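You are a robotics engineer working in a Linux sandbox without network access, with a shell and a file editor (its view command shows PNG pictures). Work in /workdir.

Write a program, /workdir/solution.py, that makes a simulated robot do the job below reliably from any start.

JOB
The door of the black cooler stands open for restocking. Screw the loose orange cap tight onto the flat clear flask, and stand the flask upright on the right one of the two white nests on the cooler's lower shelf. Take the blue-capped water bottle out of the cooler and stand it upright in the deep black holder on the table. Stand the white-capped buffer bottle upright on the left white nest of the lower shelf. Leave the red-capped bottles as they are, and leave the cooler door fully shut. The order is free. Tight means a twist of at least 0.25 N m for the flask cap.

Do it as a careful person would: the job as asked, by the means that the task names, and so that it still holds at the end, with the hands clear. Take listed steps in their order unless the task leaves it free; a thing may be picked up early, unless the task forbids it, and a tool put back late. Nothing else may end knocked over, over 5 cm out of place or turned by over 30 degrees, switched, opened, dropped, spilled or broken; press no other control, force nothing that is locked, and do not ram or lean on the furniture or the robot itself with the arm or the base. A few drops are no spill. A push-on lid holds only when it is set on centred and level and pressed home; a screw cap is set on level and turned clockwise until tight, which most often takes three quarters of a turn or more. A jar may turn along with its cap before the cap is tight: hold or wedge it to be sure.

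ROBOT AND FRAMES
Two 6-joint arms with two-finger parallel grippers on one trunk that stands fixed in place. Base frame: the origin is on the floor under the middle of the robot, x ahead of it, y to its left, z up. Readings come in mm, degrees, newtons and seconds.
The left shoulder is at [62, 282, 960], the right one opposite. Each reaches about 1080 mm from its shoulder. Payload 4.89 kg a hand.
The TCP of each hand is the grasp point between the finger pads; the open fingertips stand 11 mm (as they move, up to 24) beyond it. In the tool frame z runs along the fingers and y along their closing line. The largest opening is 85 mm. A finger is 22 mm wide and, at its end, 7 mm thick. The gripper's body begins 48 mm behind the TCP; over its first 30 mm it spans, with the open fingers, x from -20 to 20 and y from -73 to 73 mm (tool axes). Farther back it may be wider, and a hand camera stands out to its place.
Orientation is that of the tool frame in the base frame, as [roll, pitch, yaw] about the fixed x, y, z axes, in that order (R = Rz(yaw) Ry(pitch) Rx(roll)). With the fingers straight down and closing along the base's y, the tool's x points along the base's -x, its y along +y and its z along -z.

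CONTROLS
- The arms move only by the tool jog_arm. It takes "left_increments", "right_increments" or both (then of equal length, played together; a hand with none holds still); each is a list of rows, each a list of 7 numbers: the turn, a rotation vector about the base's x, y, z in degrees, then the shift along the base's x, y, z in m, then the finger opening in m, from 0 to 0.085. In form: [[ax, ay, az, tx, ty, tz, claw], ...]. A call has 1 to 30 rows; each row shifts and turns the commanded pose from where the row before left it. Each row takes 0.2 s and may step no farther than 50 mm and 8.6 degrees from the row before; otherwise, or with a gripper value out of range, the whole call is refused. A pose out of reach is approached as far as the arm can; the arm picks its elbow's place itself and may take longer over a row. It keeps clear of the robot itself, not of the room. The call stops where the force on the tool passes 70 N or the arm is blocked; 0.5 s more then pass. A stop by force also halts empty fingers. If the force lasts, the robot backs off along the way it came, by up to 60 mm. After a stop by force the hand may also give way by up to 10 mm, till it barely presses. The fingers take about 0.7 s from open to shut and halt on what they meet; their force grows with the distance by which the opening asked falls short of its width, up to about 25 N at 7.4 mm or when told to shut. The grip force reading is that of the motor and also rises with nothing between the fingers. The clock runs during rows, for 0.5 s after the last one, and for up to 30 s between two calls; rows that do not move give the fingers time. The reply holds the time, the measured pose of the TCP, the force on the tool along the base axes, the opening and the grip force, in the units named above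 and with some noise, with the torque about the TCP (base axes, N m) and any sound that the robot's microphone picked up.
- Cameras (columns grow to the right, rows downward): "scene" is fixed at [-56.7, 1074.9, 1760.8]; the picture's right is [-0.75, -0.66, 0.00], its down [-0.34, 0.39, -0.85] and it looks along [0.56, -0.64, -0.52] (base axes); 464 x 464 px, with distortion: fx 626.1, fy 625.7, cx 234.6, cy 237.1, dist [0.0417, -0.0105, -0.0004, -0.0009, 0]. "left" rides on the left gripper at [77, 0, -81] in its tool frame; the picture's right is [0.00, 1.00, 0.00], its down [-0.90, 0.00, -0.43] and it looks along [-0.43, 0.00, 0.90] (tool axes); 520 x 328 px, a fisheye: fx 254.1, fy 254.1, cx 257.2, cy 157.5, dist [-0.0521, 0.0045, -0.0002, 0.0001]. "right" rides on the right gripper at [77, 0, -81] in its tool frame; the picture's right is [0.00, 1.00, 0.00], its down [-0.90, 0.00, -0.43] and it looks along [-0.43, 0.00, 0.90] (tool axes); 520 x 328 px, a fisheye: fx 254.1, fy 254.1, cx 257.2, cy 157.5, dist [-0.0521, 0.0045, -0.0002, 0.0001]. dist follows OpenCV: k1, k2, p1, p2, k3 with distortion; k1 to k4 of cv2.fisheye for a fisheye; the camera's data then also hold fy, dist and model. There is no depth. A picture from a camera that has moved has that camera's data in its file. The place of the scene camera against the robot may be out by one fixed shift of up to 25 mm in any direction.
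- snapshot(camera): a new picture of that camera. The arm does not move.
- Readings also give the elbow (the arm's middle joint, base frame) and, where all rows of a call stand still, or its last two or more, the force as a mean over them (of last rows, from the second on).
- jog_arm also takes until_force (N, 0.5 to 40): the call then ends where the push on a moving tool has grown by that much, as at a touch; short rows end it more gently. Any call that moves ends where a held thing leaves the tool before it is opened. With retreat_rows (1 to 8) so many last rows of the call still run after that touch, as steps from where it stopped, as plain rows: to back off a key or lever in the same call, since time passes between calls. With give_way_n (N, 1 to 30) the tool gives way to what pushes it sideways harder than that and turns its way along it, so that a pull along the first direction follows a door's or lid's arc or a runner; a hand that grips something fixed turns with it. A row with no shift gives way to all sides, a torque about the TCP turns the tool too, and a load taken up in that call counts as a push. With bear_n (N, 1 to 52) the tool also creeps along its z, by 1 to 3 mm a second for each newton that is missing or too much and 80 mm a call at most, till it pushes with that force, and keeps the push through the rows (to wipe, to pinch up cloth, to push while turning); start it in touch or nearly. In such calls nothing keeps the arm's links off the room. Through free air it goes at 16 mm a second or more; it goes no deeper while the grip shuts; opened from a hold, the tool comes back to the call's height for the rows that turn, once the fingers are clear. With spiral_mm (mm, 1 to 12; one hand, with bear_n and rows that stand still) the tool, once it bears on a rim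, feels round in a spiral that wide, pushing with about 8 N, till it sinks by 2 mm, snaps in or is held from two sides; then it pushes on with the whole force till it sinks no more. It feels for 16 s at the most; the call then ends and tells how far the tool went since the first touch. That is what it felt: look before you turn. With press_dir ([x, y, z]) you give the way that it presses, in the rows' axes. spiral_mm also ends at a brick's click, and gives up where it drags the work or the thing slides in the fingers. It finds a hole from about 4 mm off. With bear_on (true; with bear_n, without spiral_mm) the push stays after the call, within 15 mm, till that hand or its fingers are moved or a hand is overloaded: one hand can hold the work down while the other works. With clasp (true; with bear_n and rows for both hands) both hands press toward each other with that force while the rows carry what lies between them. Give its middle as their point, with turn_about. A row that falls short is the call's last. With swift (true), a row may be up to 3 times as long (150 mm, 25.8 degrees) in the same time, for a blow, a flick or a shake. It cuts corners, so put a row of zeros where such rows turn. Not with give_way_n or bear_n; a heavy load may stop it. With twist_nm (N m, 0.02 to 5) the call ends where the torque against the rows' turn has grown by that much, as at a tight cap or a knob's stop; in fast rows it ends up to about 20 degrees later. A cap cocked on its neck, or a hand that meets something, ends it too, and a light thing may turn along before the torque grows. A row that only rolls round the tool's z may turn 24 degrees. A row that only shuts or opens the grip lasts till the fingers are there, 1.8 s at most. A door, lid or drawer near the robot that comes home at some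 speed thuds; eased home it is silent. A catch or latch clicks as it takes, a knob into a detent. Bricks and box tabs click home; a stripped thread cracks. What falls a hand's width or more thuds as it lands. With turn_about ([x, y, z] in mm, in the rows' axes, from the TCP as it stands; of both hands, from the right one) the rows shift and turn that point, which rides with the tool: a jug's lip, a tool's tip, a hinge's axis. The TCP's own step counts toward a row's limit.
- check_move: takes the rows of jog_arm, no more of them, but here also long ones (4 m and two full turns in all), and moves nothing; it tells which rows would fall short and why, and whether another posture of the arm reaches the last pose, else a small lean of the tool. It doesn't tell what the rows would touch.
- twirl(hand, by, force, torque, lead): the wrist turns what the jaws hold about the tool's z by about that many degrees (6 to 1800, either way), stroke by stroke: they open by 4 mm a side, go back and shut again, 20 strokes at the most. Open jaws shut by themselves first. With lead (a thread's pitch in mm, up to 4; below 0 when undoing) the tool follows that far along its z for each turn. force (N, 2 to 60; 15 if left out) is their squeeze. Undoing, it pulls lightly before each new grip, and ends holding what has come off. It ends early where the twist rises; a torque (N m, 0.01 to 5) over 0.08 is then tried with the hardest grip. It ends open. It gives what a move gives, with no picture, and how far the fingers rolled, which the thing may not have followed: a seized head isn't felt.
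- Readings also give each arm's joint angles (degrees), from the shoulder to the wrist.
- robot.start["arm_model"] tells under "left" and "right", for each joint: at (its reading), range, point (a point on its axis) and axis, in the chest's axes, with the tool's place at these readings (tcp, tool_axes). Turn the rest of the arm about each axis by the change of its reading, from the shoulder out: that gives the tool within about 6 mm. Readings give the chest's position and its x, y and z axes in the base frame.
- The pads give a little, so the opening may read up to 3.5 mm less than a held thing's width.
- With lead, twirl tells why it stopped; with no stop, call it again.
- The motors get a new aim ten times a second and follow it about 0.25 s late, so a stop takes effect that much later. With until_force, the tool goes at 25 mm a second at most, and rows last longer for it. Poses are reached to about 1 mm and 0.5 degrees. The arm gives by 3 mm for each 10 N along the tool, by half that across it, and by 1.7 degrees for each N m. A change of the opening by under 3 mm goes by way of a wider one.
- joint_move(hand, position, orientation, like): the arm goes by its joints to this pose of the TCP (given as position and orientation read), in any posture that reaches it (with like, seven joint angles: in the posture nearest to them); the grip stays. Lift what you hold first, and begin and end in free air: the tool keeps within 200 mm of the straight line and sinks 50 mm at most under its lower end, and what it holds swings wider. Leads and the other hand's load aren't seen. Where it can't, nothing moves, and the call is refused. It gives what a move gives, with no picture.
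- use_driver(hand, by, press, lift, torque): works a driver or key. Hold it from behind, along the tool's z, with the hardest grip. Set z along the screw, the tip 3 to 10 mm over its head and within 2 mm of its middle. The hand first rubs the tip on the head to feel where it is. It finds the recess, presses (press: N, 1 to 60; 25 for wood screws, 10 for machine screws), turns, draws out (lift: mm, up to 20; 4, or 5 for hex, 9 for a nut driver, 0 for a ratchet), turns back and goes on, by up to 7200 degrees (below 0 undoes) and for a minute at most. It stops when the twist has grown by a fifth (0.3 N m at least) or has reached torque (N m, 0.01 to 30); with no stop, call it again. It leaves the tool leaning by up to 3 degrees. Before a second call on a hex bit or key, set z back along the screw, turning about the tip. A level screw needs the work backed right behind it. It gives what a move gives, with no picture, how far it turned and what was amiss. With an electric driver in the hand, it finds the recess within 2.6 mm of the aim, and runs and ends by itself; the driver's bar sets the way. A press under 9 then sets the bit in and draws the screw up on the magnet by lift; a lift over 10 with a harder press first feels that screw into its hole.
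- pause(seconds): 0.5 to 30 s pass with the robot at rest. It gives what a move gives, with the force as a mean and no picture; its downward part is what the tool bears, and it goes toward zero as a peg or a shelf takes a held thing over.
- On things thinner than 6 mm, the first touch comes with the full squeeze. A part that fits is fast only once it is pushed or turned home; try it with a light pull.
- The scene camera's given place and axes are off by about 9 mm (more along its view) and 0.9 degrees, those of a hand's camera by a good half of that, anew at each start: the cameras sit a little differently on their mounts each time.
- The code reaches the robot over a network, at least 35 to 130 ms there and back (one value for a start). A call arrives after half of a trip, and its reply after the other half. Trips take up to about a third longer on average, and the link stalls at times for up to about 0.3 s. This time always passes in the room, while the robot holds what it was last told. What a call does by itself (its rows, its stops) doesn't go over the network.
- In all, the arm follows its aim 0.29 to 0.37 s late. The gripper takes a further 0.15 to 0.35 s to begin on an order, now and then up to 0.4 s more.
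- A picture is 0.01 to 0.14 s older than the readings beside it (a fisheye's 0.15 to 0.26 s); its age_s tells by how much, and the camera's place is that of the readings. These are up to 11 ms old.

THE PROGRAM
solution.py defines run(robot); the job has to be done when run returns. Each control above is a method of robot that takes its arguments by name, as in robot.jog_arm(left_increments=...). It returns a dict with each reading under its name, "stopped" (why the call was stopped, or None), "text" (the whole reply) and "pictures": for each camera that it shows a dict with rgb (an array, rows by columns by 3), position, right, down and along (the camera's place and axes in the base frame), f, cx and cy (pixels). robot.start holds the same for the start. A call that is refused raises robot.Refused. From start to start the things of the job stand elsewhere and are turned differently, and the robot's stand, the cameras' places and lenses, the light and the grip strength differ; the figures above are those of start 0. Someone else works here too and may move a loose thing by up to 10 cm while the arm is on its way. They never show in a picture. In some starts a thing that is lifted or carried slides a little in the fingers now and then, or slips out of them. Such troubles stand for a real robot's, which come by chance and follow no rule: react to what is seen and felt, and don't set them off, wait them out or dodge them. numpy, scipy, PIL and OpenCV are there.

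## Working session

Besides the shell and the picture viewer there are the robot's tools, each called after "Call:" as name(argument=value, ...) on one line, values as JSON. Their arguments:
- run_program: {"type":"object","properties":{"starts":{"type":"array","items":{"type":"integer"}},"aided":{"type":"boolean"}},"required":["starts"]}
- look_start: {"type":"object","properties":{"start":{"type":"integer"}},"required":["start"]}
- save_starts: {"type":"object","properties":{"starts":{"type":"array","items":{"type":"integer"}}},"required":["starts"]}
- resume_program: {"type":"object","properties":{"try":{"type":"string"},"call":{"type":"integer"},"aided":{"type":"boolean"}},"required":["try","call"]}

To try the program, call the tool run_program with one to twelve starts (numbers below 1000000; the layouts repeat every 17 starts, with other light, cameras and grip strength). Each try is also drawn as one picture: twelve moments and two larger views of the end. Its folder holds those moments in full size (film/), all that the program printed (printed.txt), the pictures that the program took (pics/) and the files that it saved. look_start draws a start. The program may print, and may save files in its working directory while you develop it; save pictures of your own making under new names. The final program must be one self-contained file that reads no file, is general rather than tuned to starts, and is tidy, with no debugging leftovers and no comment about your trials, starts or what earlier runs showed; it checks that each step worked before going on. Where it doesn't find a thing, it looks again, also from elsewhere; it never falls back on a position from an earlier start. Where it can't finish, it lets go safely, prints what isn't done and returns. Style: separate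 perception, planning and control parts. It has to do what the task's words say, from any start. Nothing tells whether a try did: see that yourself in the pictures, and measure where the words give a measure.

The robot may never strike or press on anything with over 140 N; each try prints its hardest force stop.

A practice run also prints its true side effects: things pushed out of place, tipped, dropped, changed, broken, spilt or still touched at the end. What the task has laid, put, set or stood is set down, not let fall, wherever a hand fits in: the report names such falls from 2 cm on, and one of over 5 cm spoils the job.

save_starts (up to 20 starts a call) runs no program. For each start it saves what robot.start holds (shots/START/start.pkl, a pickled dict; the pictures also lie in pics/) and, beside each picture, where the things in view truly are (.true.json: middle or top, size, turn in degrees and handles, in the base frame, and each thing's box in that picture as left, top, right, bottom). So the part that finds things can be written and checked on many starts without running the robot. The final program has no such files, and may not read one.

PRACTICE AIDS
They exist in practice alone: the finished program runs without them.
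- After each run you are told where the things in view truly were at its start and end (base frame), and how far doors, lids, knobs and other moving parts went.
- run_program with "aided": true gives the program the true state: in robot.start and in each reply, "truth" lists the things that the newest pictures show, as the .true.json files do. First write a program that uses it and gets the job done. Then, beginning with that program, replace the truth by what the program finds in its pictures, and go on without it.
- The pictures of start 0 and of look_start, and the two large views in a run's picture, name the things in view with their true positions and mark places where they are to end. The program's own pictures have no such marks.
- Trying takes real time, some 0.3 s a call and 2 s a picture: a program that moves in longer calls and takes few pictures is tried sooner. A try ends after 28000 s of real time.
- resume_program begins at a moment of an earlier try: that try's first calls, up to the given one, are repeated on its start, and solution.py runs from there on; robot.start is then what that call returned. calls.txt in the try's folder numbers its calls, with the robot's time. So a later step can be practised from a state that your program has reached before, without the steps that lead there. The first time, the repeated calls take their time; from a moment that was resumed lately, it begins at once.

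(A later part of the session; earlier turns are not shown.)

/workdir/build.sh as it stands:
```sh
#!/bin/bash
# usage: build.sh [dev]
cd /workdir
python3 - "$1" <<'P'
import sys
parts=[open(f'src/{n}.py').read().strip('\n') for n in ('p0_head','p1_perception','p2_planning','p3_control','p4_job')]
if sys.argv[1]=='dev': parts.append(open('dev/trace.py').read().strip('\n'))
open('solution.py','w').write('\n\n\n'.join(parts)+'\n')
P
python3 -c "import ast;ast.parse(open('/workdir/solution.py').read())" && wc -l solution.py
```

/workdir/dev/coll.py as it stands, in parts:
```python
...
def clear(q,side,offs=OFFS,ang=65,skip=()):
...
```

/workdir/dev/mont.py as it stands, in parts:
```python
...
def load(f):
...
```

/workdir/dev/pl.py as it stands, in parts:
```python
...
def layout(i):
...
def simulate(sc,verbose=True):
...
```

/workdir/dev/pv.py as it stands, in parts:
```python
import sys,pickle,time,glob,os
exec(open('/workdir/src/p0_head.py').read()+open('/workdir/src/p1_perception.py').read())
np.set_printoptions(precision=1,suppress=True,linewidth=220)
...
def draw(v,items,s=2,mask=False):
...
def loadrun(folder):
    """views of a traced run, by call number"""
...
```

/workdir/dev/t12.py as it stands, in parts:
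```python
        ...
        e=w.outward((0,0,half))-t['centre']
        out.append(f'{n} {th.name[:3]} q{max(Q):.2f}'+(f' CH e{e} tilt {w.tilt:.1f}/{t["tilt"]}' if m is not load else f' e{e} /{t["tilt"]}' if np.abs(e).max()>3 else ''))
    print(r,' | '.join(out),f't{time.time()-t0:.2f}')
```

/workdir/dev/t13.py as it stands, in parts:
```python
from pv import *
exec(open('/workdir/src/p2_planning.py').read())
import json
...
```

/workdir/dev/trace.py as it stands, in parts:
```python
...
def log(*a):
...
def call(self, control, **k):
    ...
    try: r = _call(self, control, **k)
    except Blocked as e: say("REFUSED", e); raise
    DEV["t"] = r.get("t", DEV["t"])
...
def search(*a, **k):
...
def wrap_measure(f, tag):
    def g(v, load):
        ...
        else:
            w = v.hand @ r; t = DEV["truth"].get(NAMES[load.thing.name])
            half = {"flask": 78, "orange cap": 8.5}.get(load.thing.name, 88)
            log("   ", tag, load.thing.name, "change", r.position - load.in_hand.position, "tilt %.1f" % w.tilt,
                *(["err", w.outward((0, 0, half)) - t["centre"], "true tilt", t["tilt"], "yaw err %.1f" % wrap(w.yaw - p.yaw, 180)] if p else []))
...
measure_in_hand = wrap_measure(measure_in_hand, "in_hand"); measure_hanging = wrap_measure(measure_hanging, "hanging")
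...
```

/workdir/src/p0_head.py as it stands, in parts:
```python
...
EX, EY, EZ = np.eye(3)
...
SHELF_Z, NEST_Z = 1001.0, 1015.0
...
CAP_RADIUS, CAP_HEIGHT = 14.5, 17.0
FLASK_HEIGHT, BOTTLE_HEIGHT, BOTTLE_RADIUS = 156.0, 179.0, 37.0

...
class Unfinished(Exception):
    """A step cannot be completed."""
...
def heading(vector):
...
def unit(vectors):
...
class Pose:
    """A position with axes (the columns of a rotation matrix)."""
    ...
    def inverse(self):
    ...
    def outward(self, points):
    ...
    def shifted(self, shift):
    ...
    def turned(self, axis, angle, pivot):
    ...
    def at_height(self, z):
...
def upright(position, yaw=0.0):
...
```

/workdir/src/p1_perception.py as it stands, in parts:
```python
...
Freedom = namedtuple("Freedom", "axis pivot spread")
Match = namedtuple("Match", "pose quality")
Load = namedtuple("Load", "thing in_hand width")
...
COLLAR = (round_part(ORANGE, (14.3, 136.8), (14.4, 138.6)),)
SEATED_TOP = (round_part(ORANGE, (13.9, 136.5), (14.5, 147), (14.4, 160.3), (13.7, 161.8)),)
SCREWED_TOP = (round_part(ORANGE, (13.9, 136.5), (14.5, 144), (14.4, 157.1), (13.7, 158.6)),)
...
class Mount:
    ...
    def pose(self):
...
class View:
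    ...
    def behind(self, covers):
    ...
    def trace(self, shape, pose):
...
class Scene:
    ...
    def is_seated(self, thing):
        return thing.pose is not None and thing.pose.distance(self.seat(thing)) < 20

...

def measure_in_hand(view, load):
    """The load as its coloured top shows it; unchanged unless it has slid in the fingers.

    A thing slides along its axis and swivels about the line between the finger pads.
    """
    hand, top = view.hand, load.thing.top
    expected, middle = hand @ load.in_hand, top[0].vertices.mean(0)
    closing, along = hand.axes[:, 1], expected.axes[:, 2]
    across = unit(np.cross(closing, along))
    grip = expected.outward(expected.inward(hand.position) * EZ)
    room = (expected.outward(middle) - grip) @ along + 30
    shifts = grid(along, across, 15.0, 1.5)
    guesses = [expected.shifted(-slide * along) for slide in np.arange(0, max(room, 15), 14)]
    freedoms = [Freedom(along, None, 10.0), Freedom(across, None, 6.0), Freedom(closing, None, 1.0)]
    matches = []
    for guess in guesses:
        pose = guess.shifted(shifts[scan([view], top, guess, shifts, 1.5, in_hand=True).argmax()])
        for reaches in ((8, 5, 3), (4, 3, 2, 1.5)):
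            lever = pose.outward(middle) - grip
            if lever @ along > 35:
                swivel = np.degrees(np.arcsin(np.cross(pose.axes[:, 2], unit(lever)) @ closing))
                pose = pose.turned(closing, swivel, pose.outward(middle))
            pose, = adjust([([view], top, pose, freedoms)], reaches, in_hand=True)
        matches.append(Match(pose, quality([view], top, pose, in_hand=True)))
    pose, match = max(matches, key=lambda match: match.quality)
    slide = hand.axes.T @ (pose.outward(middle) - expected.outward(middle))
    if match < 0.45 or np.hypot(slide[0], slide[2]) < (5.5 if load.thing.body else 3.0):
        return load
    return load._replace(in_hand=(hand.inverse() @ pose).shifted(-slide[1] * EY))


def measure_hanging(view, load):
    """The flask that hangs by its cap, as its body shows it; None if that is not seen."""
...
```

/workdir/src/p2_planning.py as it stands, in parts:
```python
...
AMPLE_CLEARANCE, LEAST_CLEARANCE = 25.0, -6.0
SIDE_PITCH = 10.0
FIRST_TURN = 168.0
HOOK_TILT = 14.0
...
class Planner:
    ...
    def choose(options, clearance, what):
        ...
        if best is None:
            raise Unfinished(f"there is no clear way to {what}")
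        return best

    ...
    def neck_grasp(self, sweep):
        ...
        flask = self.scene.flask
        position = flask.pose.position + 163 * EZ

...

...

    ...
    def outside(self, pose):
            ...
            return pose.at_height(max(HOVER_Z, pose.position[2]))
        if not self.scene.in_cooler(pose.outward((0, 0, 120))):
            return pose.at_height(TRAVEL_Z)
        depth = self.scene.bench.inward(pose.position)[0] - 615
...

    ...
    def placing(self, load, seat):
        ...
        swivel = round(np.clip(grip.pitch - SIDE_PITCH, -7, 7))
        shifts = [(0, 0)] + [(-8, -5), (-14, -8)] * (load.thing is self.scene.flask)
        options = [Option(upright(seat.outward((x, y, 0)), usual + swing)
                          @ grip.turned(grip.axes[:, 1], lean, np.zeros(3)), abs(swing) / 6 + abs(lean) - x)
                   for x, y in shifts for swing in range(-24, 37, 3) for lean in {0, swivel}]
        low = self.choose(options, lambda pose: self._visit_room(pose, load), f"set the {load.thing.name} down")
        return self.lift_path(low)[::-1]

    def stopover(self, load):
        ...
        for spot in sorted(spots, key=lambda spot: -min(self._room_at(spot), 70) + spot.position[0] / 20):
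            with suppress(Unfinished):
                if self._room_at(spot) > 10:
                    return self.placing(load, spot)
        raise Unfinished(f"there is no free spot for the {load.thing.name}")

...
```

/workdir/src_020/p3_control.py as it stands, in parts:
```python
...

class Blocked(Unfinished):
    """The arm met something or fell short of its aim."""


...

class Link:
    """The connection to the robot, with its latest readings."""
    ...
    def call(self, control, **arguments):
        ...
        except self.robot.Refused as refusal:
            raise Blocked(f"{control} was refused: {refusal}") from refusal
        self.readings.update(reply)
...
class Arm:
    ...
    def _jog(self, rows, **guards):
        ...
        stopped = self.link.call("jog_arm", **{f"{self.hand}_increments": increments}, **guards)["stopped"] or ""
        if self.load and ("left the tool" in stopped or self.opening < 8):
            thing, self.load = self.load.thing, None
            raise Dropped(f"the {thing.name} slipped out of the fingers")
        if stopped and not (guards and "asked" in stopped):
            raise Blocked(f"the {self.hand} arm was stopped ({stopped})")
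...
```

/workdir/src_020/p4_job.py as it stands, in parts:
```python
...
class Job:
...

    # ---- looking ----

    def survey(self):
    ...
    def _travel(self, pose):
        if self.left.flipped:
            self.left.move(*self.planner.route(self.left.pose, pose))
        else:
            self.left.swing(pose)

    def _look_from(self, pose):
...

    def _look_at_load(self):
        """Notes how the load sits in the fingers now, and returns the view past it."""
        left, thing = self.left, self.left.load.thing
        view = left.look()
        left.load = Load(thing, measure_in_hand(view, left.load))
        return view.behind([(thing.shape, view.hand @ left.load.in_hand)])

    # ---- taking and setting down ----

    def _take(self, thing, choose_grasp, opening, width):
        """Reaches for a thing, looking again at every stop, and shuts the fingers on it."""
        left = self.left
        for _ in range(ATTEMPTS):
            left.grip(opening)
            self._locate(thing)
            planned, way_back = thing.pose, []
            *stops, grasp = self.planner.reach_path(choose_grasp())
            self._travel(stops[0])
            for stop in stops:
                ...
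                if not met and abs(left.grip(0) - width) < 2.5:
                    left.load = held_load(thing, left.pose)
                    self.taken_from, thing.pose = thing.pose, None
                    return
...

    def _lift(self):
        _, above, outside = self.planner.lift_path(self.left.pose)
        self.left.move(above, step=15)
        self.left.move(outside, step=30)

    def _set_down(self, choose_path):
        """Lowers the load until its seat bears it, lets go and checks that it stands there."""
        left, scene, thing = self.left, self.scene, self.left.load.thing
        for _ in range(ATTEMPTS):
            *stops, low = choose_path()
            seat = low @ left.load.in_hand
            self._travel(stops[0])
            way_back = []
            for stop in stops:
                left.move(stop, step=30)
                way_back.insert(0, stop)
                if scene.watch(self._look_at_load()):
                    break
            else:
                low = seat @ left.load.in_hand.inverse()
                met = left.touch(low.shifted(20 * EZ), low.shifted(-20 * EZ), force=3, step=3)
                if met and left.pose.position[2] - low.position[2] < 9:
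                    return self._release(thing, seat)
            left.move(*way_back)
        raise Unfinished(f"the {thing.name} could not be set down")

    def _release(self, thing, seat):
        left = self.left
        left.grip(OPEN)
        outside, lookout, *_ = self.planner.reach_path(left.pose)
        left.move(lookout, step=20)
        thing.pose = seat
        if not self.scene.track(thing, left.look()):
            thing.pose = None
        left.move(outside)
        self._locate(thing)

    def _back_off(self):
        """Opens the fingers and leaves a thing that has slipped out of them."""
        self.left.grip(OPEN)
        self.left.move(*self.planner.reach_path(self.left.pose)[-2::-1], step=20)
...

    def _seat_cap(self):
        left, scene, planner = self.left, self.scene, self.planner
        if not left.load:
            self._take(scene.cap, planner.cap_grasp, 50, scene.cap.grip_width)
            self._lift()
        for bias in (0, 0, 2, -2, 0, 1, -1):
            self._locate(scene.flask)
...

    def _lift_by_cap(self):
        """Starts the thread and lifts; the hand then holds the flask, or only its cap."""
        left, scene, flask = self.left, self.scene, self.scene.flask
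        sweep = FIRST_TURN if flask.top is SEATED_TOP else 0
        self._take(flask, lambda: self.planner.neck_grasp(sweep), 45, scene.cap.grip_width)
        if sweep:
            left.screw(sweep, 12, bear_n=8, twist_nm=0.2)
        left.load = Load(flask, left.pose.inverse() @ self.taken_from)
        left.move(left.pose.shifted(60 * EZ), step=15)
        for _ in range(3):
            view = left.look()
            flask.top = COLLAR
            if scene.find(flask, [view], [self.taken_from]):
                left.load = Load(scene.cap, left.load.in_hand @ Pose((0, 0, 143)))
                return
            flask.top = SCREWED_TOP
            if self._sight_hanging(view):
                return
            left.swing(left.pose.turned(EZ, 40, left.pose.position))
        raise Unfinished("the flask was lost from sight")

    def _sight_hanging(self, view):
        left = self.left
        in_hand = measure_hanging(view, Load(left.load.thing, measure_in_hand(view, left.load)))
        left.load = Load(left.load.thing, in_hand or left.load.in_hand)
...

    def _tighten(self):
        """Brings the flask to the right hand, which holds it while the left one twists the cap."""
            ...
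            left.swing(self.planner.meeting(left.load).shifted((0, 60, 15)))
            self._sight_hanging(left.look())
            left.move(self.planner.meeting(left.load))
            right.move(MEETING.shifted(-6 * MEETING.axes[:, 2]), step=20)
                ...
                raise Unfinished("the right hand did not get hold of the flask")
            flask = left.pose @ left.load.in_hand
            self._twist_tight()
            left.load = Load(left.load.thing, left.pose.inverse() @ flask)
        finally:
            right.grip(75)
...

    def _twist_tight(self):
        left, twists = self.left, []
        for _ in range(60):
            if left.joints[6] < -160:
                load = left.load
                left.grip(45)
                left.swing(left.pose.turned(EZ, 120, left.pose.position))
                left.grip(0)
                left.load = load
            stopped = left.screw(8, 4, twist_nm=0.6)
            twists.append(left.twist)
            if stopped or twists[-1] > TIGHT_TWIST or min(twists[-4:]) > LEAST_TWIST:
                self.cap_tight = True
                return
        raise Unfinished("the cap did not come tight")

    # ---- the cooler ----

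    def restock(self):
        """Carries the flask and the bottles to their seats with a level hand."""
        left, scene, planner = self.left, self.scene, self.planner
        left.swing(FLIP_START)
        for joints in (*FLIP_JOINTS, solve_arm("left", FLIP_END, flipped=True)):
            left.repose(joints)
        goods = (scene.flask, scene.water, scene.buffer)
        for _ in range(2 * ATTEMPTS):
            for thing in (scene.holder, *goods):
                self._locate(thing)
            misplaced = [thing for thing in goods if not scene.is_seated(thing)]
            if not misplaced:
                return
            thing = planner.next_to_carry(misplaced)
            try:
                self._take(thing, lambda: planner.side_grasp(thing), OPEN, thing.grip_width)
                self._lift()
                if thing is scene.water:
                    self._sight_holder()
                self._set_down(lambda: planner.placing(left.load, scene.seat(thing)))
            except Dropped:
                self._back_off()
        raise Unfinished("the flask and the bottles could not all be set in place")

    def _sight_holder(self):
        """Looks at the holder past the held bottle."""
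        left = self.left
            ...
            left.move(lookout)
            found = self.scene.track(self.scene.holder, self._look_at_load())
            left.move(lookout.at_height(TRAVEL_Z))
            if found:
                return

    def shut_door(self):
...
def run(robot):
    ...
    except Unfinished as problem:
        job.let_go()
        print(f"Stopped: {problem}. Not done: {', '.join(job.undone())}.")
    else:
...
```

```bash
cd /workdir/dev; cat > t14.py <<'E'
exec(open('pl.py').read().split("if __name__")[0])
_bd=block_distance;REC=[]
def block_distance(b,s):
    d=_bd(b,s);REC.append((d.min(),b.pose.position,s[d.argmin()]));return d
def why(pl,pose,load):
    for path,ld in ((pl.reach_path(pose),None),(pl.lift_path(pose),load)):
        REC.clear();c=pl.clearance(path,True,load=ld,besides=[load.thing]);print('  c %.0f'%c,[(round(d),b,s) for d,b,s in sorted(REC,key=lambda r:r[0])[:2]])
for i in map(int,sys.argv[1:]):
    sc=layout(i);pl=Planner(sc);sc.cap.pose=None;print(i,'buffer',sc.buffer.pose.position,'holder',sc.holder.pose.position,sc.holder.pose.yaw,'water',sc.water.pose.position)
    sc.flask.pose=sc.bench@upright((820,440,800))
    for t in (sc.flask,sc.water,sc.buffer):
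        g=pl.side_grasp(t);load=held_load(t,g);print(t.name,'take',round(heading(g.axes[:,2])));why(pl,g,load);t.pose=None
        try: p=pl.placing(load,sc.seat(t))
        except Unfinished: p=[upright(sc.seat(t).position,-heading(load.in_hand.inverse().axes[:,2]))@load.in_hand.inverse()];print('FAIL')
        print(' put',round(heading(p[-1].axes[:,2])));why(pl,p[-1],load);t.pose=p[-1]@load.in_hand
E
python3 t14.py 15 16 0
```

```text
15 buffer [666. 635. 800.] holder [690. 383. 800.] 0.0 water [ 832.   -7. 1015.]
flask take 0
  c 21 [(21, array([690., 383., 821.]), array([713., 440., 903.,  41.])), (62, array([944., 525., 400.]), array([713., 440., 903.,  41.]))]
  c 21 [(21, array([690., 383., 821.]), array([713., 440., 903.,  41.])), (62, array([944., 525., 400.]), array([713., 440., 903.,  41.]))]
 put -12
  c 34 [(34, array([ 984.,  -55., 1312.]), array([ 671.,   41., 1240.,   47.])), (36, array([ 832.,   -7., 1085.]), array([ 776.,  -75., 1106.,   15.]))]
  c 12 [(12, array([ 984.,  -55., 1312.]), array([ 671.,   41., 1270.,   47.])), (39, array([ 410., -205., 1270.]), array([ 384.,  -79., 1270.,   47.]))]Traceback (most recent call last):
  File "/workdir/dev/t14.py", line 12, in <module>
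    g=pl.side_grasp(t);load=held_load(t,g);print(t.name,'take',round(heading(g.axes[:,2])));why(pl,g,load);t.pose=None
  File "<string>", line 998, in side_grasp
  File "<string>", line 865, in choose
Unfinished: there is no clear way to pick up the water bottle
```

```bash
cd /workdir/dev; cat > t15.py <<'E'
exec(open('pl.py').read().split("if __name__")[0])
import re
SIDE_PITCH=float(sys.argv[1]);rows=[]
for i in range(17):
    try: out=simulate(layout(i));s=' '.join(out[6:9]);rows.append([int(x) for x in re.findall(r' [cr](-?\d+)',s)]+[min(int(x) for x in re.findall(r'lk(\d+)',s))])
    except Unfinished as e: print(i,e)
r=np.array(rows);print(SIDE_PITCH);print(np.sort(r,0)[:3])
E
(python3 t15.py 4 & python3 t15.py 6.5; wait)
```

```text
6.5
[[14 38 13 19  8 18 32 54 13 34 24 13  8]
 [15 44 13 20 14 19 44 64 17 36 24 20 10]
 [16 44 21 25 20 40 44 71 20 39 25 20 11]]
4.0
[[10 26 13 20 15 20 32 54 15 34 25 15  7]
 [15 44 14 21 20 20 40 64 17 34 25 20 10]
 [15 45 21 27 25 38 40 71 24 39 27 25 11]]
```

```bash
cd /workdir; python3 - <<'P'
def sub(f,a,b,n=1):
    s=open(f).read(); assert s.count(a)>=1,(f,a); assert n==0 or s.count(a)==n,(f,a,s.count(a)); open(f,'w').write(s.replace(a,b))
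def between(f,a,b,new):
    s=open(f).read(); i=s.index(a); j=s.index(b,i); open(f,'w').write(s[:i]+new+s[j:])
f='src/p2_planning.py'
sub(f,'SIDE_PITCH = 10.0\n','SIDE_PITCH = 6.0\nCAP_GRIP_HEIGHT = 159.0\n')
sub(f,'flask.pose.position + 163 * EZ','flask.pose.position + CAP_GRIP_HEIGHT * EZ')
sub(f,'''        if not self.scene.in_cooler(pose.outward((0, 0, 120))):
            return pose.at_height(TRAVEL_Z)''','''        if pose.position[2] < NEST_Z + 40 or not self.scene.in_cooler(pose.outward((0, 0, 120))):
            return pose.at_height(TRAVEL_Z)''')
f='src/p3_control.py'
between(f,'class Blocked','class Link','''class Slipped(Unfinished):
    """The held thing has left the fingers, or sits in them so badly that it must be taken anew."""


''')
sub(f,'raise Blocked(','raise Unfinished(',0)
between(f,'        if self.load and ("left the tool"','        if stopped and not','''        if self.load and ("left the tool" in stopped or abs(self.opening - self.load.width) > 3.5):
            name = self.load.thing.name
            self.load = self.load._replace(width=self.opening) if self.opening > 8 else None
            raise Slipped(f"the {name} slipped in the fingers")
''')
f='src/p4_job.py'
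sub(f,'''    # ---- looking ----
''','''    def _persist(self, step):
        """Tries a step until it works, clearing the hand after each mishap."""
        mishap = None
        for _ in range(2 * ATTEMPTS):
            try:
                if mishap:
                    self.clear_hand()
                return step()
            except Unfinished as problem:
                print(f"Mishap: {problem}.")
                mishap = problem
        raise mishap

    # ---- looking ----
''')
sub(f,'''        if self.left.flipped:
            self.left.move(*self.planner.route(self.left.pose, pose))
        else:
            self.left.swing(pose)
''','''        left = self.left
        if left.flipped:
            left.move(*self.planner.route(left.pose, pose))
        else:
            left.move(self.planner.outside(left.pose))
            left.swing(pose)
''')
between(f,'    def _look_at_load(','    # ---- taking and','''    def _look_at_load(self):
        """Notes how the load sits in the fingers now, and returns the view past it."""
        left = self.left
        view = left.look()
        left.load = measure_in_hand(view, left.load)
        return view.behind([(left.load.thing.shape, view.hand @ left.load.in_hand)])

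    def _check_hold(self):
        view = self._look_at_load()
        if not self.planner.holds_well(self.left.load):
            raise Slipped(f"the {self.left.load.thing.name} slid too far in the fingers")
        return view

''')
sub(f,'''left.load = held_load(thing, left.pose)
''','''left.load = held_load(thing, left.pose)._replace(width=left.opening)
''')
between(f,'    def _lift(self)','    def _seat_cap','''    def _lift(self):
        """Lifts the load clear; one that has not come up with the hand is set back and let go."""
        left = self.left
        grasp, above, outside = self.planner.lift_path(left.pose)
        try:
            left.move(above, step=15)
            self._check_hold()
        except Slipped:
            if left.load:
                left.touch(grasp.shifted(-5 * EZ), force=3)
                self._release(self.taken_from)
            raise
        left.move(outside, step=30)

    def _set_down(self, choose_path):
        """Lowers the load until its seat bears it, lets go and checks that it stands there."""
        left, thing = self.left, self.left.load.thing
        for _ in range(ATTEMPTS):
            planned, way_back = left.load, []
            *stops, low = choose_path()
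            self._travel(stops[0])
            for stop in stops:
                if way_back and left.touch(stop, force=6, step=8):
                    break
                way_back.insert(0, stop)
                if self.scene.watch(self._check_hold()) or left.load is not planned:
                    break
            else:
                met = left.touch(low.shifted(-20 * EZ), force=3)
                if met and left.pose.position[2] - low.position[2] < 12:
                    return self._release(low @ planned.in_hand)
            left.move(*way_back)
        raise Unfinished(f"the {thing.name} could not be set down")

    def _release(self, seat):
        """Opens the fingers, draws back and sees where the thing stands."""
        left, thing = self.left, self.left.load.thing
        left.grip(OPEN)
        outside, lookout, *_ = self.planner.reach_path(left.pose)
        left.move(lookout, step=20)
        thing.pose = upright(seat.position, seat.yaw)
        if not self.scene.track(thing, left.look()):
            thing.pose = None
        left.move(outside)

    def clear_hand(self):
        """Leaves the left hand open and clear; what it holds is stood on a free spot of the table."""
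        left, planner = self.left, self.planner
        if left.load:
            self._look_at_load()
            *stops, above, low = planner.stopover(left.load) if left.flipped else planner.parking(left.load)
            self._travel(stops[0])
            left.move(*stops)
            if not left.touch(above, low.shifted(-30 * EZ), force=3):
                raise Unfinished(f"the table was not felt under the {left.load.thing.name}")
            self._release(low @ left.load.in_hand)
        elif left.asked_opening == 0:
            left.grip(OPEN)
            left.move(*planner.reach_path(left.pose)[1::-1], step=20)

    # ---- the cap ----

    def cap_flask(self):
        """Screws the cap on tight and leaves the flask standing on the table."""
        self._persist(self._close_flask)

    def _close_flask(self):
        if self.scene.flask.top is COLLAR:
            self._seat_cap()
        if not self.cap_tight:
            self._lift_by_cap()
            self._tighten()
            self._set_down(lambda: self.planner.parking(self.left.load))

''')
sub(f,'''        if not left.load:
            self._take(scene.cap, planner.cap_grasp, 50, scene.cap.grip_width)
            self._lift()
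        for bias in (0, 0, 2, -2, 0, 1, -1):''','''        self._take(scene.cap, planner.cap_grasp, 50, scene.cap.grip_width)
        self._lift()
        for bias in (0, 0, 2, -2):''')
between(f,'    def _lift_by_cap','    def _tighten','''    def _lift_by_cap(self):
        """Starts the thread, lifts the flask by its cap and sees how it hangs."""
        left, scene, flask = self.left, self.scene, self.scene.flask
        sweep = FIRST_TURN if flask.top is SEATED_TOP else 0
        self._take(flask, lambda: self.planner.neck_grasp(sweep), 45, scene.cap.grip_width)
        if sweep:
            left.screw(sweep, 12, bear_n=8, twist_nm=0.2)
        flask.top = SCREWED_TOP
        left.load = left.load._replace(in_hand=left.pose.inverse() @ self.taken_from)
        left.move(left.pose.shifted(60 * EZ), step=15)
        for _ in range(3):
            view = left.look()
            if search([view], COLLAR + flask.body, [self.taken_from], oblong=True).quality > 0.7:
                flask.top, flask.pose = COLLAR, self.taken_from
                left.load = left.load._replace(thing=scene.cap, in_hand=left.load.in_hand @ Pose((0, 0, 143)))
                raise Unfinished("the cap did not catch the thread")
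            hanging = measure_hanging(view, measure_in_hand(view, left.load))
            if hanging:
                left.load = hanging
                return
            left.swing(left.pose.turned(EZ, 40, left.pose.position))
        raise Unfinished("the flask was lost from sight")

''')
sub(f,'''            if search([view], COLLAR + flask.body, [self.taken_from], oblong=True).quality > 0.7:''','''            if search([view], COLLAR, [self.taken_from]).quality > 0.6:''')
sub(f,'''            self._sight_hanging(left.look())
''','''            self._look_at_load()
''')
sub(f,'''            flask = left.pose @ left.load.in_hand
            self._twist_tight()
            left.load = Load(left.load.thing, left.pose.inverse() @ flask)
''','''            self._twist_tight()
''')
between(f,'    def _twist_tight','    # ---- the cooler','''    def _twist_tight(self):
        """Turns the cap in short strokes until it resists; the right hand holds the flask."""
        left, twists = self.left, []
        load, flask = left.load, left.pose @ left.load.in_hand
        grip_z = flask.position[2] + CAP_GRIP_HEIGHT
        left.load = None
        try:
            while not self.cap_tight and len(twists) < 60:
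                unwind = 120 * (left.joints[6] < -160)
                if unwind or left.pose.position[2] > grip_z + 5:
                    left.grip(45)
                    left.swing(left.pose.turned(EZ, unwind, left.pose.position).at_height(grip_z))
                    left.grip(0)
                stopped = left.screw(8, 4, twist_nm=0.6)
                twists.append(left.twist)
                self.cap_tight = stopped or twists[-1] > TIGHT_TWIST or min(twists[-4:]) > LEAST_TWIST
        finally:
            left.load = Load(load.thing, left.pose.inverse() @ flask, left.grip(0))
        if not self.cap_tight:
            raise Unfinished("the cap did not come tight")

''')
between(f,'    def restock','    def _sight_holder','''    def restock(self):
        """Carries the flask and the bottles to their seats with a level hand."""
        left = self.left
        left.swing(FLIP_START)
        for joints in (*FLIP_JOINTS, solve_arm("left", FLIP_END, flipped=True)):
            left.repose(joints)
        self._persist(self._seat_goods)

    def _seat_goods(self):
        left, scene, planner = self.left, self.scene, self.planner
        goods = (scene.flask, scene.water, scene.buffer)
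        for _ in range(ATTEMPTS):
            for thing in (scene.holder, *goods):
                self._locate(thing)
            misplaced = [thing for thing in goods if not scene.is_seated(thing)]
            if not misplaced:
                return
            thing = planner.next_to_carry(misplaced)
            self._take(thing, lambda: planner.side_grasp(thing), OPEN, thing.grip_width)
            self._lift()
            if thing is scene.water:
                self._sight_holder()
            self._set_down(lambda: planner.placing(left.load, scene.seat(thing)))
        raise Unfinished("the flask and the bottles did not all stay in place")

''')
sub(f,'''            found = self.scene.track(self.scene.holder, self._look_at_load())
            left.move(lookout.at_height(TRAVEL_Z))
            if found:
                return
''','''            if self.scene.track(self.scene.holder, self._check_hold()):
                return
''')
sub(f,'''        job.let_go()
''','''        with suppress(Unfinished):
            job.clear_hand()
''')
f='dev/trace.py'
sub(f,'except Blocked as e','except Unfinished as e')
sub(f,'''            w = v.hand @ r; t''','''            w = v.hand @ r.in_hand; t''')
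sub(f,'''            log("   ", tag, load.thing.name, "change", r.position - load.in_hand.position, "tilt %.1f" % w.tilt,''','''            (say if r is not load and tag == "in_hand" else log)("   ", tag, load.thing.name, "change", r.in_hand.position - load.in_hand.position, "tilt %.1f" % (w.pitch + 90),''')
P
./build.sh dev
```

```text
1668 solution.py
```

```bash
cd /workdir; python3 - <<'P'
def sub(f,a,b,n=1):
    s=open(f).read(); assert s.count(a)==n,(f,a,s.count(a)); open(f,'w').write(s.replace(a,b))
f='src/p4_job.py'
sub(f,'''            left.move(*planner.reach_path(left.pose)[1::-1], step=20)
''','''            left.move(planner.reach_path(left.pose)[1], step=20)
        left.move(planner.outside(left.pose))
''')
P
./build.sh dev
```

```text
1669 solution.py
```

Call:
run_program(starts=[12,13,15], aided=true)

```text
start 12: the program ran to its end; ended at 448 s after 192 calls; force stops 0; side effects: none; picture: runs/021_start12/film.png
truly, at the start (base frame, mm): culture flask middle [879.0, 402.0, 878.0], turned -96.0 degrees; lower right cooler nest top [800.0, -135.0, 1015.0], turned -90.0 degrees; sterile water bottle middle [800.0, 0.0, 1103.0], turned -90.0 degrees; deep plate holder seat top [690.0, 359.0, 806.0], turned -90.0 degrees; buffer bottle middle [781.0, 560.0, 888.0], turned 92.0 degrees; lower left cooler nest top [800.0, 0.0, 1015.0], turned -90.0 degrees; cooler door middle [408.0, -206.0, 1289.0], turned to 65.0 degrees (shut 0.0, open 120.0)
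truly, at the end (base frame, mm): culture flask middle [786.0, -130.0, 1093.0], turned 168.0 degrees; lower right cooler nest top [800.0, -135.0, 1015.0], turned -90.0 degrees; sterile water bottle middle [692.0, 357.0, 894.0], turned -90.0 degrees; deep plate holder seat top [690.0, 359.0, 806.0], turned -90.0 degrees; buffer bottle middle [796.0, 0.0, 1103.0], turned 72.0 degrees; lower left cooler nest top [800.0, 0.0, 1015.0], turned -90.0 degrees; cooler door middle [679.0, -50.0, 1289.0], turned to -0.0 degrees (shut 0.0, open 120.0); bottle cap middle [692.0, 357.0, 975.0], turned -90.0 degrees; bottle cap middle [796.0, 0.0, 1184.0], turned 72.0 degrees; deep plate holder middle [690.0, 359.0, 821.0], turned -90.0 degrees; bottle cap middle [900.0, 145.0, 1170.0], turned -86.0 degrees; medium bottle middle [900.0, 145.0, 1409.0], turned -95.0 degrees
truly, parts that move: cooler door turns from 0 (shut) to 120 (open) degrees: 65 at the start, 0 to 65 on the way, -0 at the end
[22]     in_hand orange cap change [-2.7  0.   3.6] tilt 0.0 err [-2.3  0.4 -3.5] true tilt 0 yaw err 90.0
[25]     in_hand orange cap change [ 2.3 -0.  -2.9] tilt 0.3 err [ 0.1 -0.2 -1. ] true tilt 0 yaw err 89.8
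[110] SLID _travel orange cap [66.  0. -3.] -> [ 54.  -0. -11.] tilt 0 -> 5 z 1186.0
[110] SLID _travel flask [-6.  0.  4.] -> [-18.   0.   3.] tilt 0 -> 5 z 1113.0
[111]     in_hand flask change [-6.5  0.  18.9] tilt 11.0 err [ 6.5 -0.9  0.4] true tilt 5 yaw err 0.1
[155] SLID _lift buffer bottle [-11.   0.   6.] -> [-71.   0.  18.] tilt 0 -> 1 z 888.0
Mishap: the buffer bottle slipped in the fingers.
[173] SLID _travel buffer bottle [-13.  -0.   6.] -> [-19.   0.   6.] tilt 0 -> 3 z 1127.0
[174]     in_hand buffer bottle change [-5.6 -0.   8.3] tilt 4.4 err [ 2.5  0.3 -0.3] true tilt 3 yaw err -74.6
[180] MOVED _release buffer bottle [ 792.    0. 1104.] -> [ 796.    0. 1103.] yaw 72.0 tilt 0 hand [ 788.   -0. 1123.]
The job is done.
calls 192 t 448.2 cpu 39

start 13: the program ran to its end; ended at 417 s after 176 calls; force stops 0; side effects: none; picture: runs/021_start13/film.png
truly, at the start (base frame, mm): culture flask middle [868.0, 415.0, 878.0], turned 113.0 degrees; lower right cooler nest top [800.0, -135.0, 1015.0], turned -90.0 degrees; sterile water bottle middle [800.0, 0.0, 1103.0], turned -90.0 degrees; deep plate holder seat top [690.0, 444.0, 806.0], turned -90.0 degrees; buffer bottle middle [699.0, 571.0, 888.0], turned 63.0 degrees; lower left cooler nest top [800.0, 0.0, 1015.0], turned -90.0 degrees; cooler door middle [408.0, -206.0, 1289.0], turned to 65.0 degrees (shut 0.0, open 120.0)
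truly, at the end (base frame, mm): culture flask middle [801.0, -134.0, 1093.0], turned -12.0 degrees; lower right cooler nest top [800.0, -135.0, 1015.0], turned -90.0 degrees; sterile water bottle middle [681.0, 446.0, 894.0], turned -80.0 degrees; deep plate holder seat top [690.0, 444.0, 806.0], turned -90.0 degrees; buffer bottle middle [800.0, 1.0, 1103.0], turned 68.0 degrees; lower left cooler nest top [800.0, 0.0, 1015.0], turned -90.0 degrees; cooler door middle [679.0, -50.0, 1289.0], turned to -0.0 degrees (shut 0.0, open 120.0); bottle cap middle [681.0, 446.0, 975.0], turned -80.0 degrees; deep plate holder middle [690.0, 444.0, 821.0], turned -90.0 degrees; bottle cap middle [800.0, 1.0, 1184.0], turned 68.0 degrees; bottle cap middle [900.0, 145.0, 1170.0], turned -86.0 degrees; medium bottle middle [900.0, 145.0, 1409.0], turned -95.0 degrees
truly, parts that move: cooler door turns from 0 (shut) to 120 (open) degrees: 65 at the start, -0 to 65 on the way, -0 at the end
[111] SLID _travel orange cap [66.  0. -5.] -> [63.  0. -7.] tilt 0 -> 1 z 1195.0
[129] SLID _lift water bottle [-13.   0.   3.] -> [-18.  -0.   3.] tilt 0 -> 1 z 1128.0
[130]     in_hand water bottle change [-2.5  0.   7.1] tilt 3.7 err [3.9 0.1 1.2] true tilt 1 yaw err 84.9
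The job is done.
calls 176 t 416.9 cpu 18

start 15: the program ran to its end; ended at 388 s after 165 calls; force stops 0; side effects: none; picture: runs/021_start15/film.png
truly, at the start (base frame, mm): culture flask middle [859.0, 373.0, 878.0], turned -1.0 degrees; lower right cooler nest top [800.0, -135.0, 1015.0], turned -90.0 degrees; sterile water bottle middle [832.0, -7.0, 1103.0], turned 175.0 degrees; deep plate holder seat top [690.0, 383.0, 806.0], turned -90.0 degrees; buffer bottle middle [666.0, 635.0, 888.0], turned 85.0 degrees; lower left cooler nest top [800.0, 0.0, 1015.0], turned -90.0 degrees; cooler door middle [408.0, -206.0, 1289.0], turned to 65.0 degrees (shut 0.0, open 120.0)
truly, at the end (base frame, mm): culture flask middle [800.0, -135.0, 1093.0], turned 168.0 degrees; lower right cooler nest top [800.0, -135.0, 1015.0], turned -90.0 degrees; sterile water bottle middle [691.0, 382.0, 894.0], turned 165.0 degrees; deep plate holder seat top [690.0, 383.0, 806.0], turned -90.0 degrees; buffer bottle middle [800.0, 0.0, 1103.0], turned 70.0 degrees; cooler door middle [679.0, -50.0, 1289.0], turned to -0.0 degrees (shut 0.0, open 120.0); bottle cap middle [691.0, 382.0, 975.0], turned 165.0 degrees; bottle cap middle [800.0, 0.0, 1184.0], turned 70.0 degrees; deep plate holder middle [690.0, 383.0, 821.0], turned -90.0 degrees; bottle cap middle [900.0, 145.0, 1170.0], turned -86.0 degrees; medium bottle middle [900.0, 145.0, 1409.0], turned -95.0 degrees
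truly, parts that move: cooler door turns from 0 (shut) to 120 (open) degrees: 65 at the start, -0 to 65 on the way, -0 at the end
[23] SLID _lift orange cap [-1. -0. 17.] -> [ 0.  0. 14.] tilt 0 -> 0 z 1017.0
The job is done.
calls 165 t 388.0 cpu 17
```

```bash
cd /workdir; cat > dev/ed.py <<'P'
def sub(f,a,b,n=1):
    f='/workdir/'+f;s=open(f).read(); assert s.count(a)>=1,(f,a); assert n==0 or s.count(a)==n,(f,a,s.count(a)); open(f,'w').write(s.replace(a,b))
def between(f,a,b,new):
    f='/workdir/'+f;s=open(f).read(); i=s.index(a); j=s.index(b,i) if b else len(s); open(f,'w').write(s[:i]+new+s[j:])
P0,P1,P2,P3,P4='src/p0_head.py','src/p1_perception.py','src/p2_planning.py','src/p3_control.py','src/p4_job.py'
P
cd dev; python3 - <<'P'
from ed import *
between(P1,'def measure_in_hand','def measure_hanging','''def measure_in_hand(view, load):
    """The load as its coloured top shows it; unchanged unless it has slid in the fingers.

    A thing slides along its axis; held from the side, it also swivels between the finger pads.
    """
    hand, top = view.hand, load.thing.top
    expected, middle = hand @ load.in_hand, top[0].vertices.mean(0)
    closing, along = hand.axes[:, 1], expected.axes[:, 2]
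    across = unit(np.cross(closing, along))
    from_side = abs(along @ hand.axes[:, 2]) < 0.7
    shifts = grid(along, across * from_side, 15.0, 1.5)
    freedoms = [Freedom(along, None, 10.0), Freedom(closing, None, 1.0), Freedom(across, None, 6.0)]
    room = (expected.outward(middle) - hand.position) @ along + 30
    matches = []
    for slide in np.arange(0, max(room, 15), 14):
        pose = expected.shifted(-slide * along)
        pose = pose.shifted(shifts[scan([view], top, pose, shifts, 1.5, in_hand=True).argmax()])
        for reaches in ((8, 5, 3), (4, 3, 2, 1.5)):
            if from_side:
                spot = pose.outward(middle)
                swivel = (spot - expected.outward(middle)) @ across / (middle[2] - BALANCE_HEIGHT)
                pose = expected.shifted(spot - expected.outward(middle)).turned(closing, np.degrees(swivel), spot)
            pose, = adjust([([view], top, pose, freedoms[:2 + from_side])], reaches, in_hand=True)
        matches.append(Match(pose, quality([view], top, pose, in_hand=True)))
    pose, match = max(matches, key=lambda match: match.quality)
    slide = hand.axes.T @ (pose.outward(middle) - expected.outward(middle))
    if match < 0.45 or np.hypot(slide[0], slide[2]) < (5.5 if from_side else 3.0):
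        return load
    return load._replace(in_hand=(hand.inverse() @ pose).shifted(-slide[1] * EY))


''')
sub(P0,'FLASK_HEIGHT, BOTTLE_HEIGHT, BOTTLE_RADIUS = 156.0, 179.0, 37.0','FLASK_HEIGHT, BOTTLE_HEIGHT = 156.0, 179.0\nBALANCE_HEIGHT = 60.0  # the flask and the bottles swivel about a point this high')
sub(P2,'''        shifts = [(0, 0)] + [(-8, -5), (-14, -8)] * (load.thing is self.scene.flask)
        options = [Option(upright(seat.outward((x, y, 0)), usual + swing)
                          @ grip.turned(grip.axes[:, 1], lean, np.zeros(3)), abs(swing) / 6 + abs(lean) - x)
                   for x, y in shifts for swing in range(-24, 37, 3) for lean in {0, swivel}]
''','''        options = [Option(upright(seat.position, usual + swing) @ grip.turned(grip.axes[:, 1], lean, np.zeros(3)),
                          abs(swing) / 6 + 2 * abs(lean))
                   for swing in range(-24, 37, 3) for lean in {0, swivel}]
''')
sub(P1,'self.seat(thing)) < 20','self.seat(thing)) < 13')
sub('dev/t12.py','tilt {w.tilt:.1f}','tilt {w.pitch+90:.1f}')
P
python3 t12.py 020_start11 020_start12 020_start13 020_start15 021_start12 021_start13 021_start15
```

```text
020_start11 26 ora q0.71 | 43 fla q0.67 e[-1.9 -3.8 -0.2] /1 | 59 fla q0.53 e[ 3.6 -0.2  0.1] /0 | 89 fla q0.55 e[ 4.2 -3.  -1.9] /1 | 91 fla q0.57 e[ 4.2 -2.4 -1.1] /1 | 93 fla q0.57 e[ 4.2 -2.6 -1.2] /1 | 118 fla q0.92 | 121 fla q0.94 | 142 wat q0.93 | 147 wat q0.98 | 150 wat q0.97 | 171 buf q0.95 | 174 buf q0.94 t0.41
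020_start12 26 ora q0.80 | 42 fla q0.59 | 53 fla q0.76 | 81 fla q0.89 | 83 fla q0.87 | 85 fla q0.82 | 107 fla q0.91 | 109 fla q0.92 | 127 wat q0.90 | 131 wat q0.94 | 133 wat q0.90 | 152 buf q0.87 CH e[ 0.6 -0.6 -0.8] tilt 2.1/2 | 155 buf q0.43 e[50.3 -8.4 42.6] /43 | 158 buf q0.58 CH e[ 8.1 -1.2 -3.7] tilt 4.9/9 | 161 buf q0.47 CH e[ 55.9 -10.3 -44.5] tilt 6.8/44 | 165 buf q0.51 CH e[ 9.5 -1.7 -3.9] tilt 5.7/10 | 167 buf q0.45 e[51.6 -8.8 43.8] /45 | 171 buf q0.49 CH e[10.8 -1.7 13. ] tilt 8.5/11 | 174 buf q0.47 CH e[ 55.8  -9.4 -46.9] tilt 8.4/45 | 179 buf q0.51 CH e[ 7.5 -0.7 16.3] tilt 7.1/9 | 181 buf q0.43 e[55.1 -9.  42.7] /48 | 185 buf q0.66 CH e[ 6.3  1.5 -1.7] tilt 5.4/9 t0.32
020_start13 25 ora q0.76 | 41 fla q0.64 | 54 fla q0.79 | 81 fla q0.84 | 83 fla q0.82 | 85 fla q0.77 | 111 fla q0.93 CH e[-6.3  1.  -0.7] tilt 4.7/10 t0.14
020_start15 24 ora q0.73 CH e[0.2 0.  0. ] tilt 0.3/0 | 40 fla q0.73 | 51 fla q0.83 | 76 fla q0.87 | 78 fla q0.87 | 80 fla q0.81 | 102 fla q0.42 e[ 2.4 -0.   3.7] /7 | 104 fla q0.93 CH e[-1.9  0.6 -0. ] tilt 6.5/7 | 107 fla q0.94 CH e[-2.1 -0.2 -0.1] tilt 7.2/8 | 109 fla q0.88 CH e[-0.3  0.4  0.7] tilt 7.9/7 t0.14
021_start12 22 ora q0.44 | 25 ora q0.77 | 41 fla q0.66 | 54 fla q0.86 | 80 fla q0.78 | 82 fla q0.65 | 84 fla q0.70 | 108 fla q0.93 | 111 fla q0.86 CH e[ 1.4  0.2 -0.2] tilt 6.7/5 | 114 fla q0.83 CH e[ 1.  -0.7 -0.1] tilt 2.8/1 | 116 fla q0.89 CH e[ 0.7 -0.1 -0.7] tilt 2.6/1 | 131 wat q0.96 | 136 wat q0.92 | 138 wat q0.91 | 140 wat q0.91 | 171 buf q0.88 | 174 buf q0.97 CH e[-0.1  0.3 -0.3] tilt 3.0/3 | 176 buf q0.96 CH e[-0.4  1.   0.4] tilt 2.6/3 | 178 buf q0.96 CH e[-0.6  1.  -0.5] tilt 2.5/3 t0.17
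021_start13 23 ora q0.82 | 26 ora q0.85 | 42 fla q0.55 | 55 fla q0.63 | 83 fla q0.79 | 85 fla q0.77 | 87 fla q0.69 | 109 fla q0.91 | 113 fla q0.87 | 115 fla q0.85 CH e[ 1.  -0.4  0. ] tilt 3.2/2 | 130 wat q0.85 CH e[1.6 0.1 0.8] tilt 2.1/1 | 135 wat q0.80 CH e[ 2.8 -0.1  0.4] tilt 3.0/1 | 138 wat q0.85 CH e[ 2.8  0.1 -0.5] tilt 1.3/3 | 140 wat q0.79 CH e[2.4 0.6 0. ] tilt 0.8/2 | 156 buf q0.91 | 160 buf q0.96 | 162 buf q0.95 t0.16
021_start15 22 ora q0.86 | 25 ora q0.66 CH e[ 0.4 -0.2 -0.5] tilt 0.3/0 | 41 fla q0.65 CH e[0.2 0.6 2.6] tilt 0.1/0 | 52 fla q0.76 | 78 fla q0.73 | 80 fla q0.80 CH e[-0.5  0.5  2.3] tilt 0.6/0 | 82 fla q0.71 CH e[-0.5  1.   2.5] tilt 0.6/0 | 103 fla q0.91 | 106 fla q0.89 | 108 fla q0.93 | 123 wat q0.98 | 127 wat q0.91 | 129 wat q0.93 | 131 wat q0.89 | 146 buf q0.96 | 149 buf q0.97 | 151 buf q0.96 t0.16
```

```bash
cd /workdir/dev; cat > t16.py <<'E'
from pv import *
ims=[]
for a in sys.argv[1:]:
    r,n=a.split(':');V,sc=loadrun(r);sc.flask.top=SCREWED_TOP;v=V[int(n)];m=measure_in_hand(v,v.load)
    ims.append(draw(v,[(m.thing.top,v.hand@m.in_hand)],s=1.5))
while len(ims)%2: ims.append(ims[0]*0)
cv2.imwrite('/workdir/pics/a.png',np.vstack([np.hstack(ims[i:i+2]) for i in range(0,len(ims),2)]))
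E
python3 t16.py 020_start15:102 021_start12:22 020_start11:89 021_start15:41
```

```text
(no output)
```

View /workdir/pics/a.png

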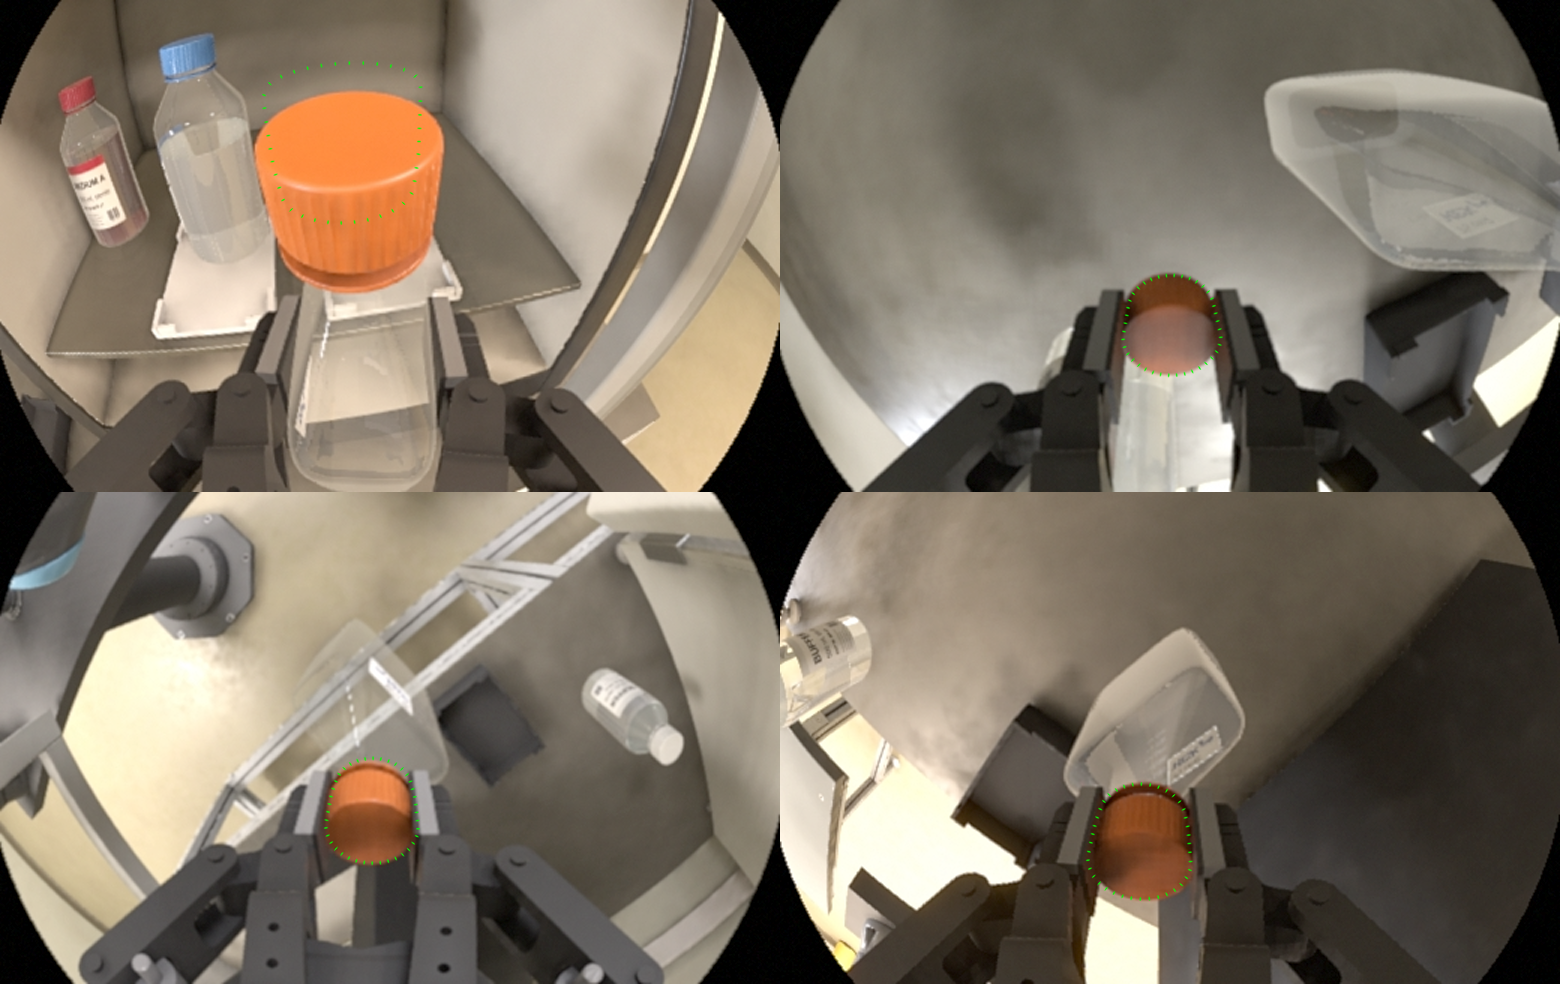

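```bash
cd /workdir/dev; python3 - <<'P'
from ed import *
sub(P1,'''    shifts = grid(along, across * from_side, 15.0, 1.5)
''','''    shifts = np.vstack([grid(along, across * from_side, 16.0, 2.0) + aside * closing for aside in (-1.5, 0, 1.5)])
''')
sub(P1,'shifts, 1.5, in_hand=True).argmax()','shifts, 2.0, in_hand=True).argmax()')
P
python3 t12.py 020_start1[0-6] 020_start20 021_start12 021_start13 021_start15 | sed 's/[0-9]* [a-z]* q0.[6-9][0-9] |//g'
```

```text
020_start1[0-6]  43 fla q0.67 e[-1.9 -3.8 -0.2] /1 | 59 fla q0.53 e[ 3.6 -0.2  0.1] /0 | 89 fla q0.55 e[ 4.2 -3.  -1.9] /1 | 91 fla q0.57 e[ 4.2 -2.4 -1.1] /1 | 93 fla q0.57 e[ 4.2 -2.6 -1.2] /1 |       174 buf q0.95 t0.29
020_start20       117 fla q0.78 CH e[ 2.6 -0.4 -0.2] tilt 5.2/8 | 119 fla q0.74 CH e[ 2.9 -0.6 -1.2] tilt 5.6/8 |     168 buf q0.95 t0.19
021_start12 22 ora q0.44 |        111 fla q0.86 CH e[ 1.4  0.2 -0.2] tilt 6.7/5 | 114 fla q0.83 CH e[ 1.  -0.7 -0.1] tilt 2.8/1 | 116 fla q0.89 CH e[ 0.7 -0.1 -0.7] tilt 2.6/1 |      174 buf q0.97 CH e[-0.   0.3 -0.3] tilt 3.0/3 | 176 buf q0.96 CH e[-0.4  1.   0.4] tilt 2.6/3 | 178 buf q0.96 CH e[-0.1  0.9 -0.5] tilt 2.8/3 t0.27
021_start13   42 fla q0.55 |       115 fla q0.85 CH e[ 0.9 -0.3  0. ] tilt 3.1/2 | 130 wat q0.84 CH e[1.8 0.1 0.8] tilt 2.2/1 | 135 wat q0.80 CH e[ 2.8 -0.1  0.4] tilt 3.0/1 | 138 wat q0.85 CH e[ 2.7  0.1 -0.5] tilt 1.4/3 | 140 wat q0.79 CH e[2.4 0.6 0. ] tilt 0.8/2 |   162 buf q0.95 t0.19
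021_start15  25 ora q0.66 CH e[ 0.4 -0.2 -0.5] tilt 0.3/0 | 41 fla q0.65 CH e[0.2 0.6 2.6] tilt 0.1/0 |   80 fla q0.80 CH e[-0.5  0.5  2.3] tilt 0.6/0 | 82 fla q0.71 CH e[-0.5  1.   2.5] tilt 0.6/0 |          151 buf q0.96 t0.18
```

```bash
cd /workdir/dev; python3 t12.py 020_start12 020_start13 020_start15 | sed 's/[0-9]* [a-z]* q0.[6-9][0-9] |//g' | cut -c1-420; cd ..; ./build.sh dev
```

```text
020_start12  42 fla q0.57 |          152 buf q0.87 CH e[ 0.7 -0.6 -0.8] tilt 2.0/2 | 155 buf q0.44 e[50.3 -8.4 42.6] /43 | 158 buf q0.58 CH e[ 8.2 -1.2 -3.7] tilt 4.9/9 | 161 buf q0.45 e[51.4 -8.8 42.9] /44 | 165 buf q0.51 CH e[ 9.8 -1.8 -3.9] tilt 5.5/10 | 167 buf q0.44 e[51.6 -8.8 43.8] /45 | 171 buf q0.49 CH e[11.  -1.7 13. ] tilt 8.4/11 | 174 buf q0.52 CH e[ 55.4  -9.3 -46.1] tilt 8.9/45 | 179 buf q0.51 CH e[ 7.9
020_start13       111 fla q0.94 CH e[-5.8  0.9 -0.6] tilt 5.1/10 t0.18
020_start15 24 ora q0.73 CH e[0.2 0.  0. ] tilt 0.3/0 |      102 fla q0.87 CH e[-0.   0.5  0.2] tilt 8.1/7 | 104 fla q0.89 CH e[-0.2  0.2  0.1] tilt 7.9/7 | 107 fla q0.91 CH e[-0.5 -0.2 -0. ] tilt 8.5/8 | 109 fla q0.88 CH e[-0.3  0.4  0.7] tilt 7.9/7 t0.17
1669 solution.py
```

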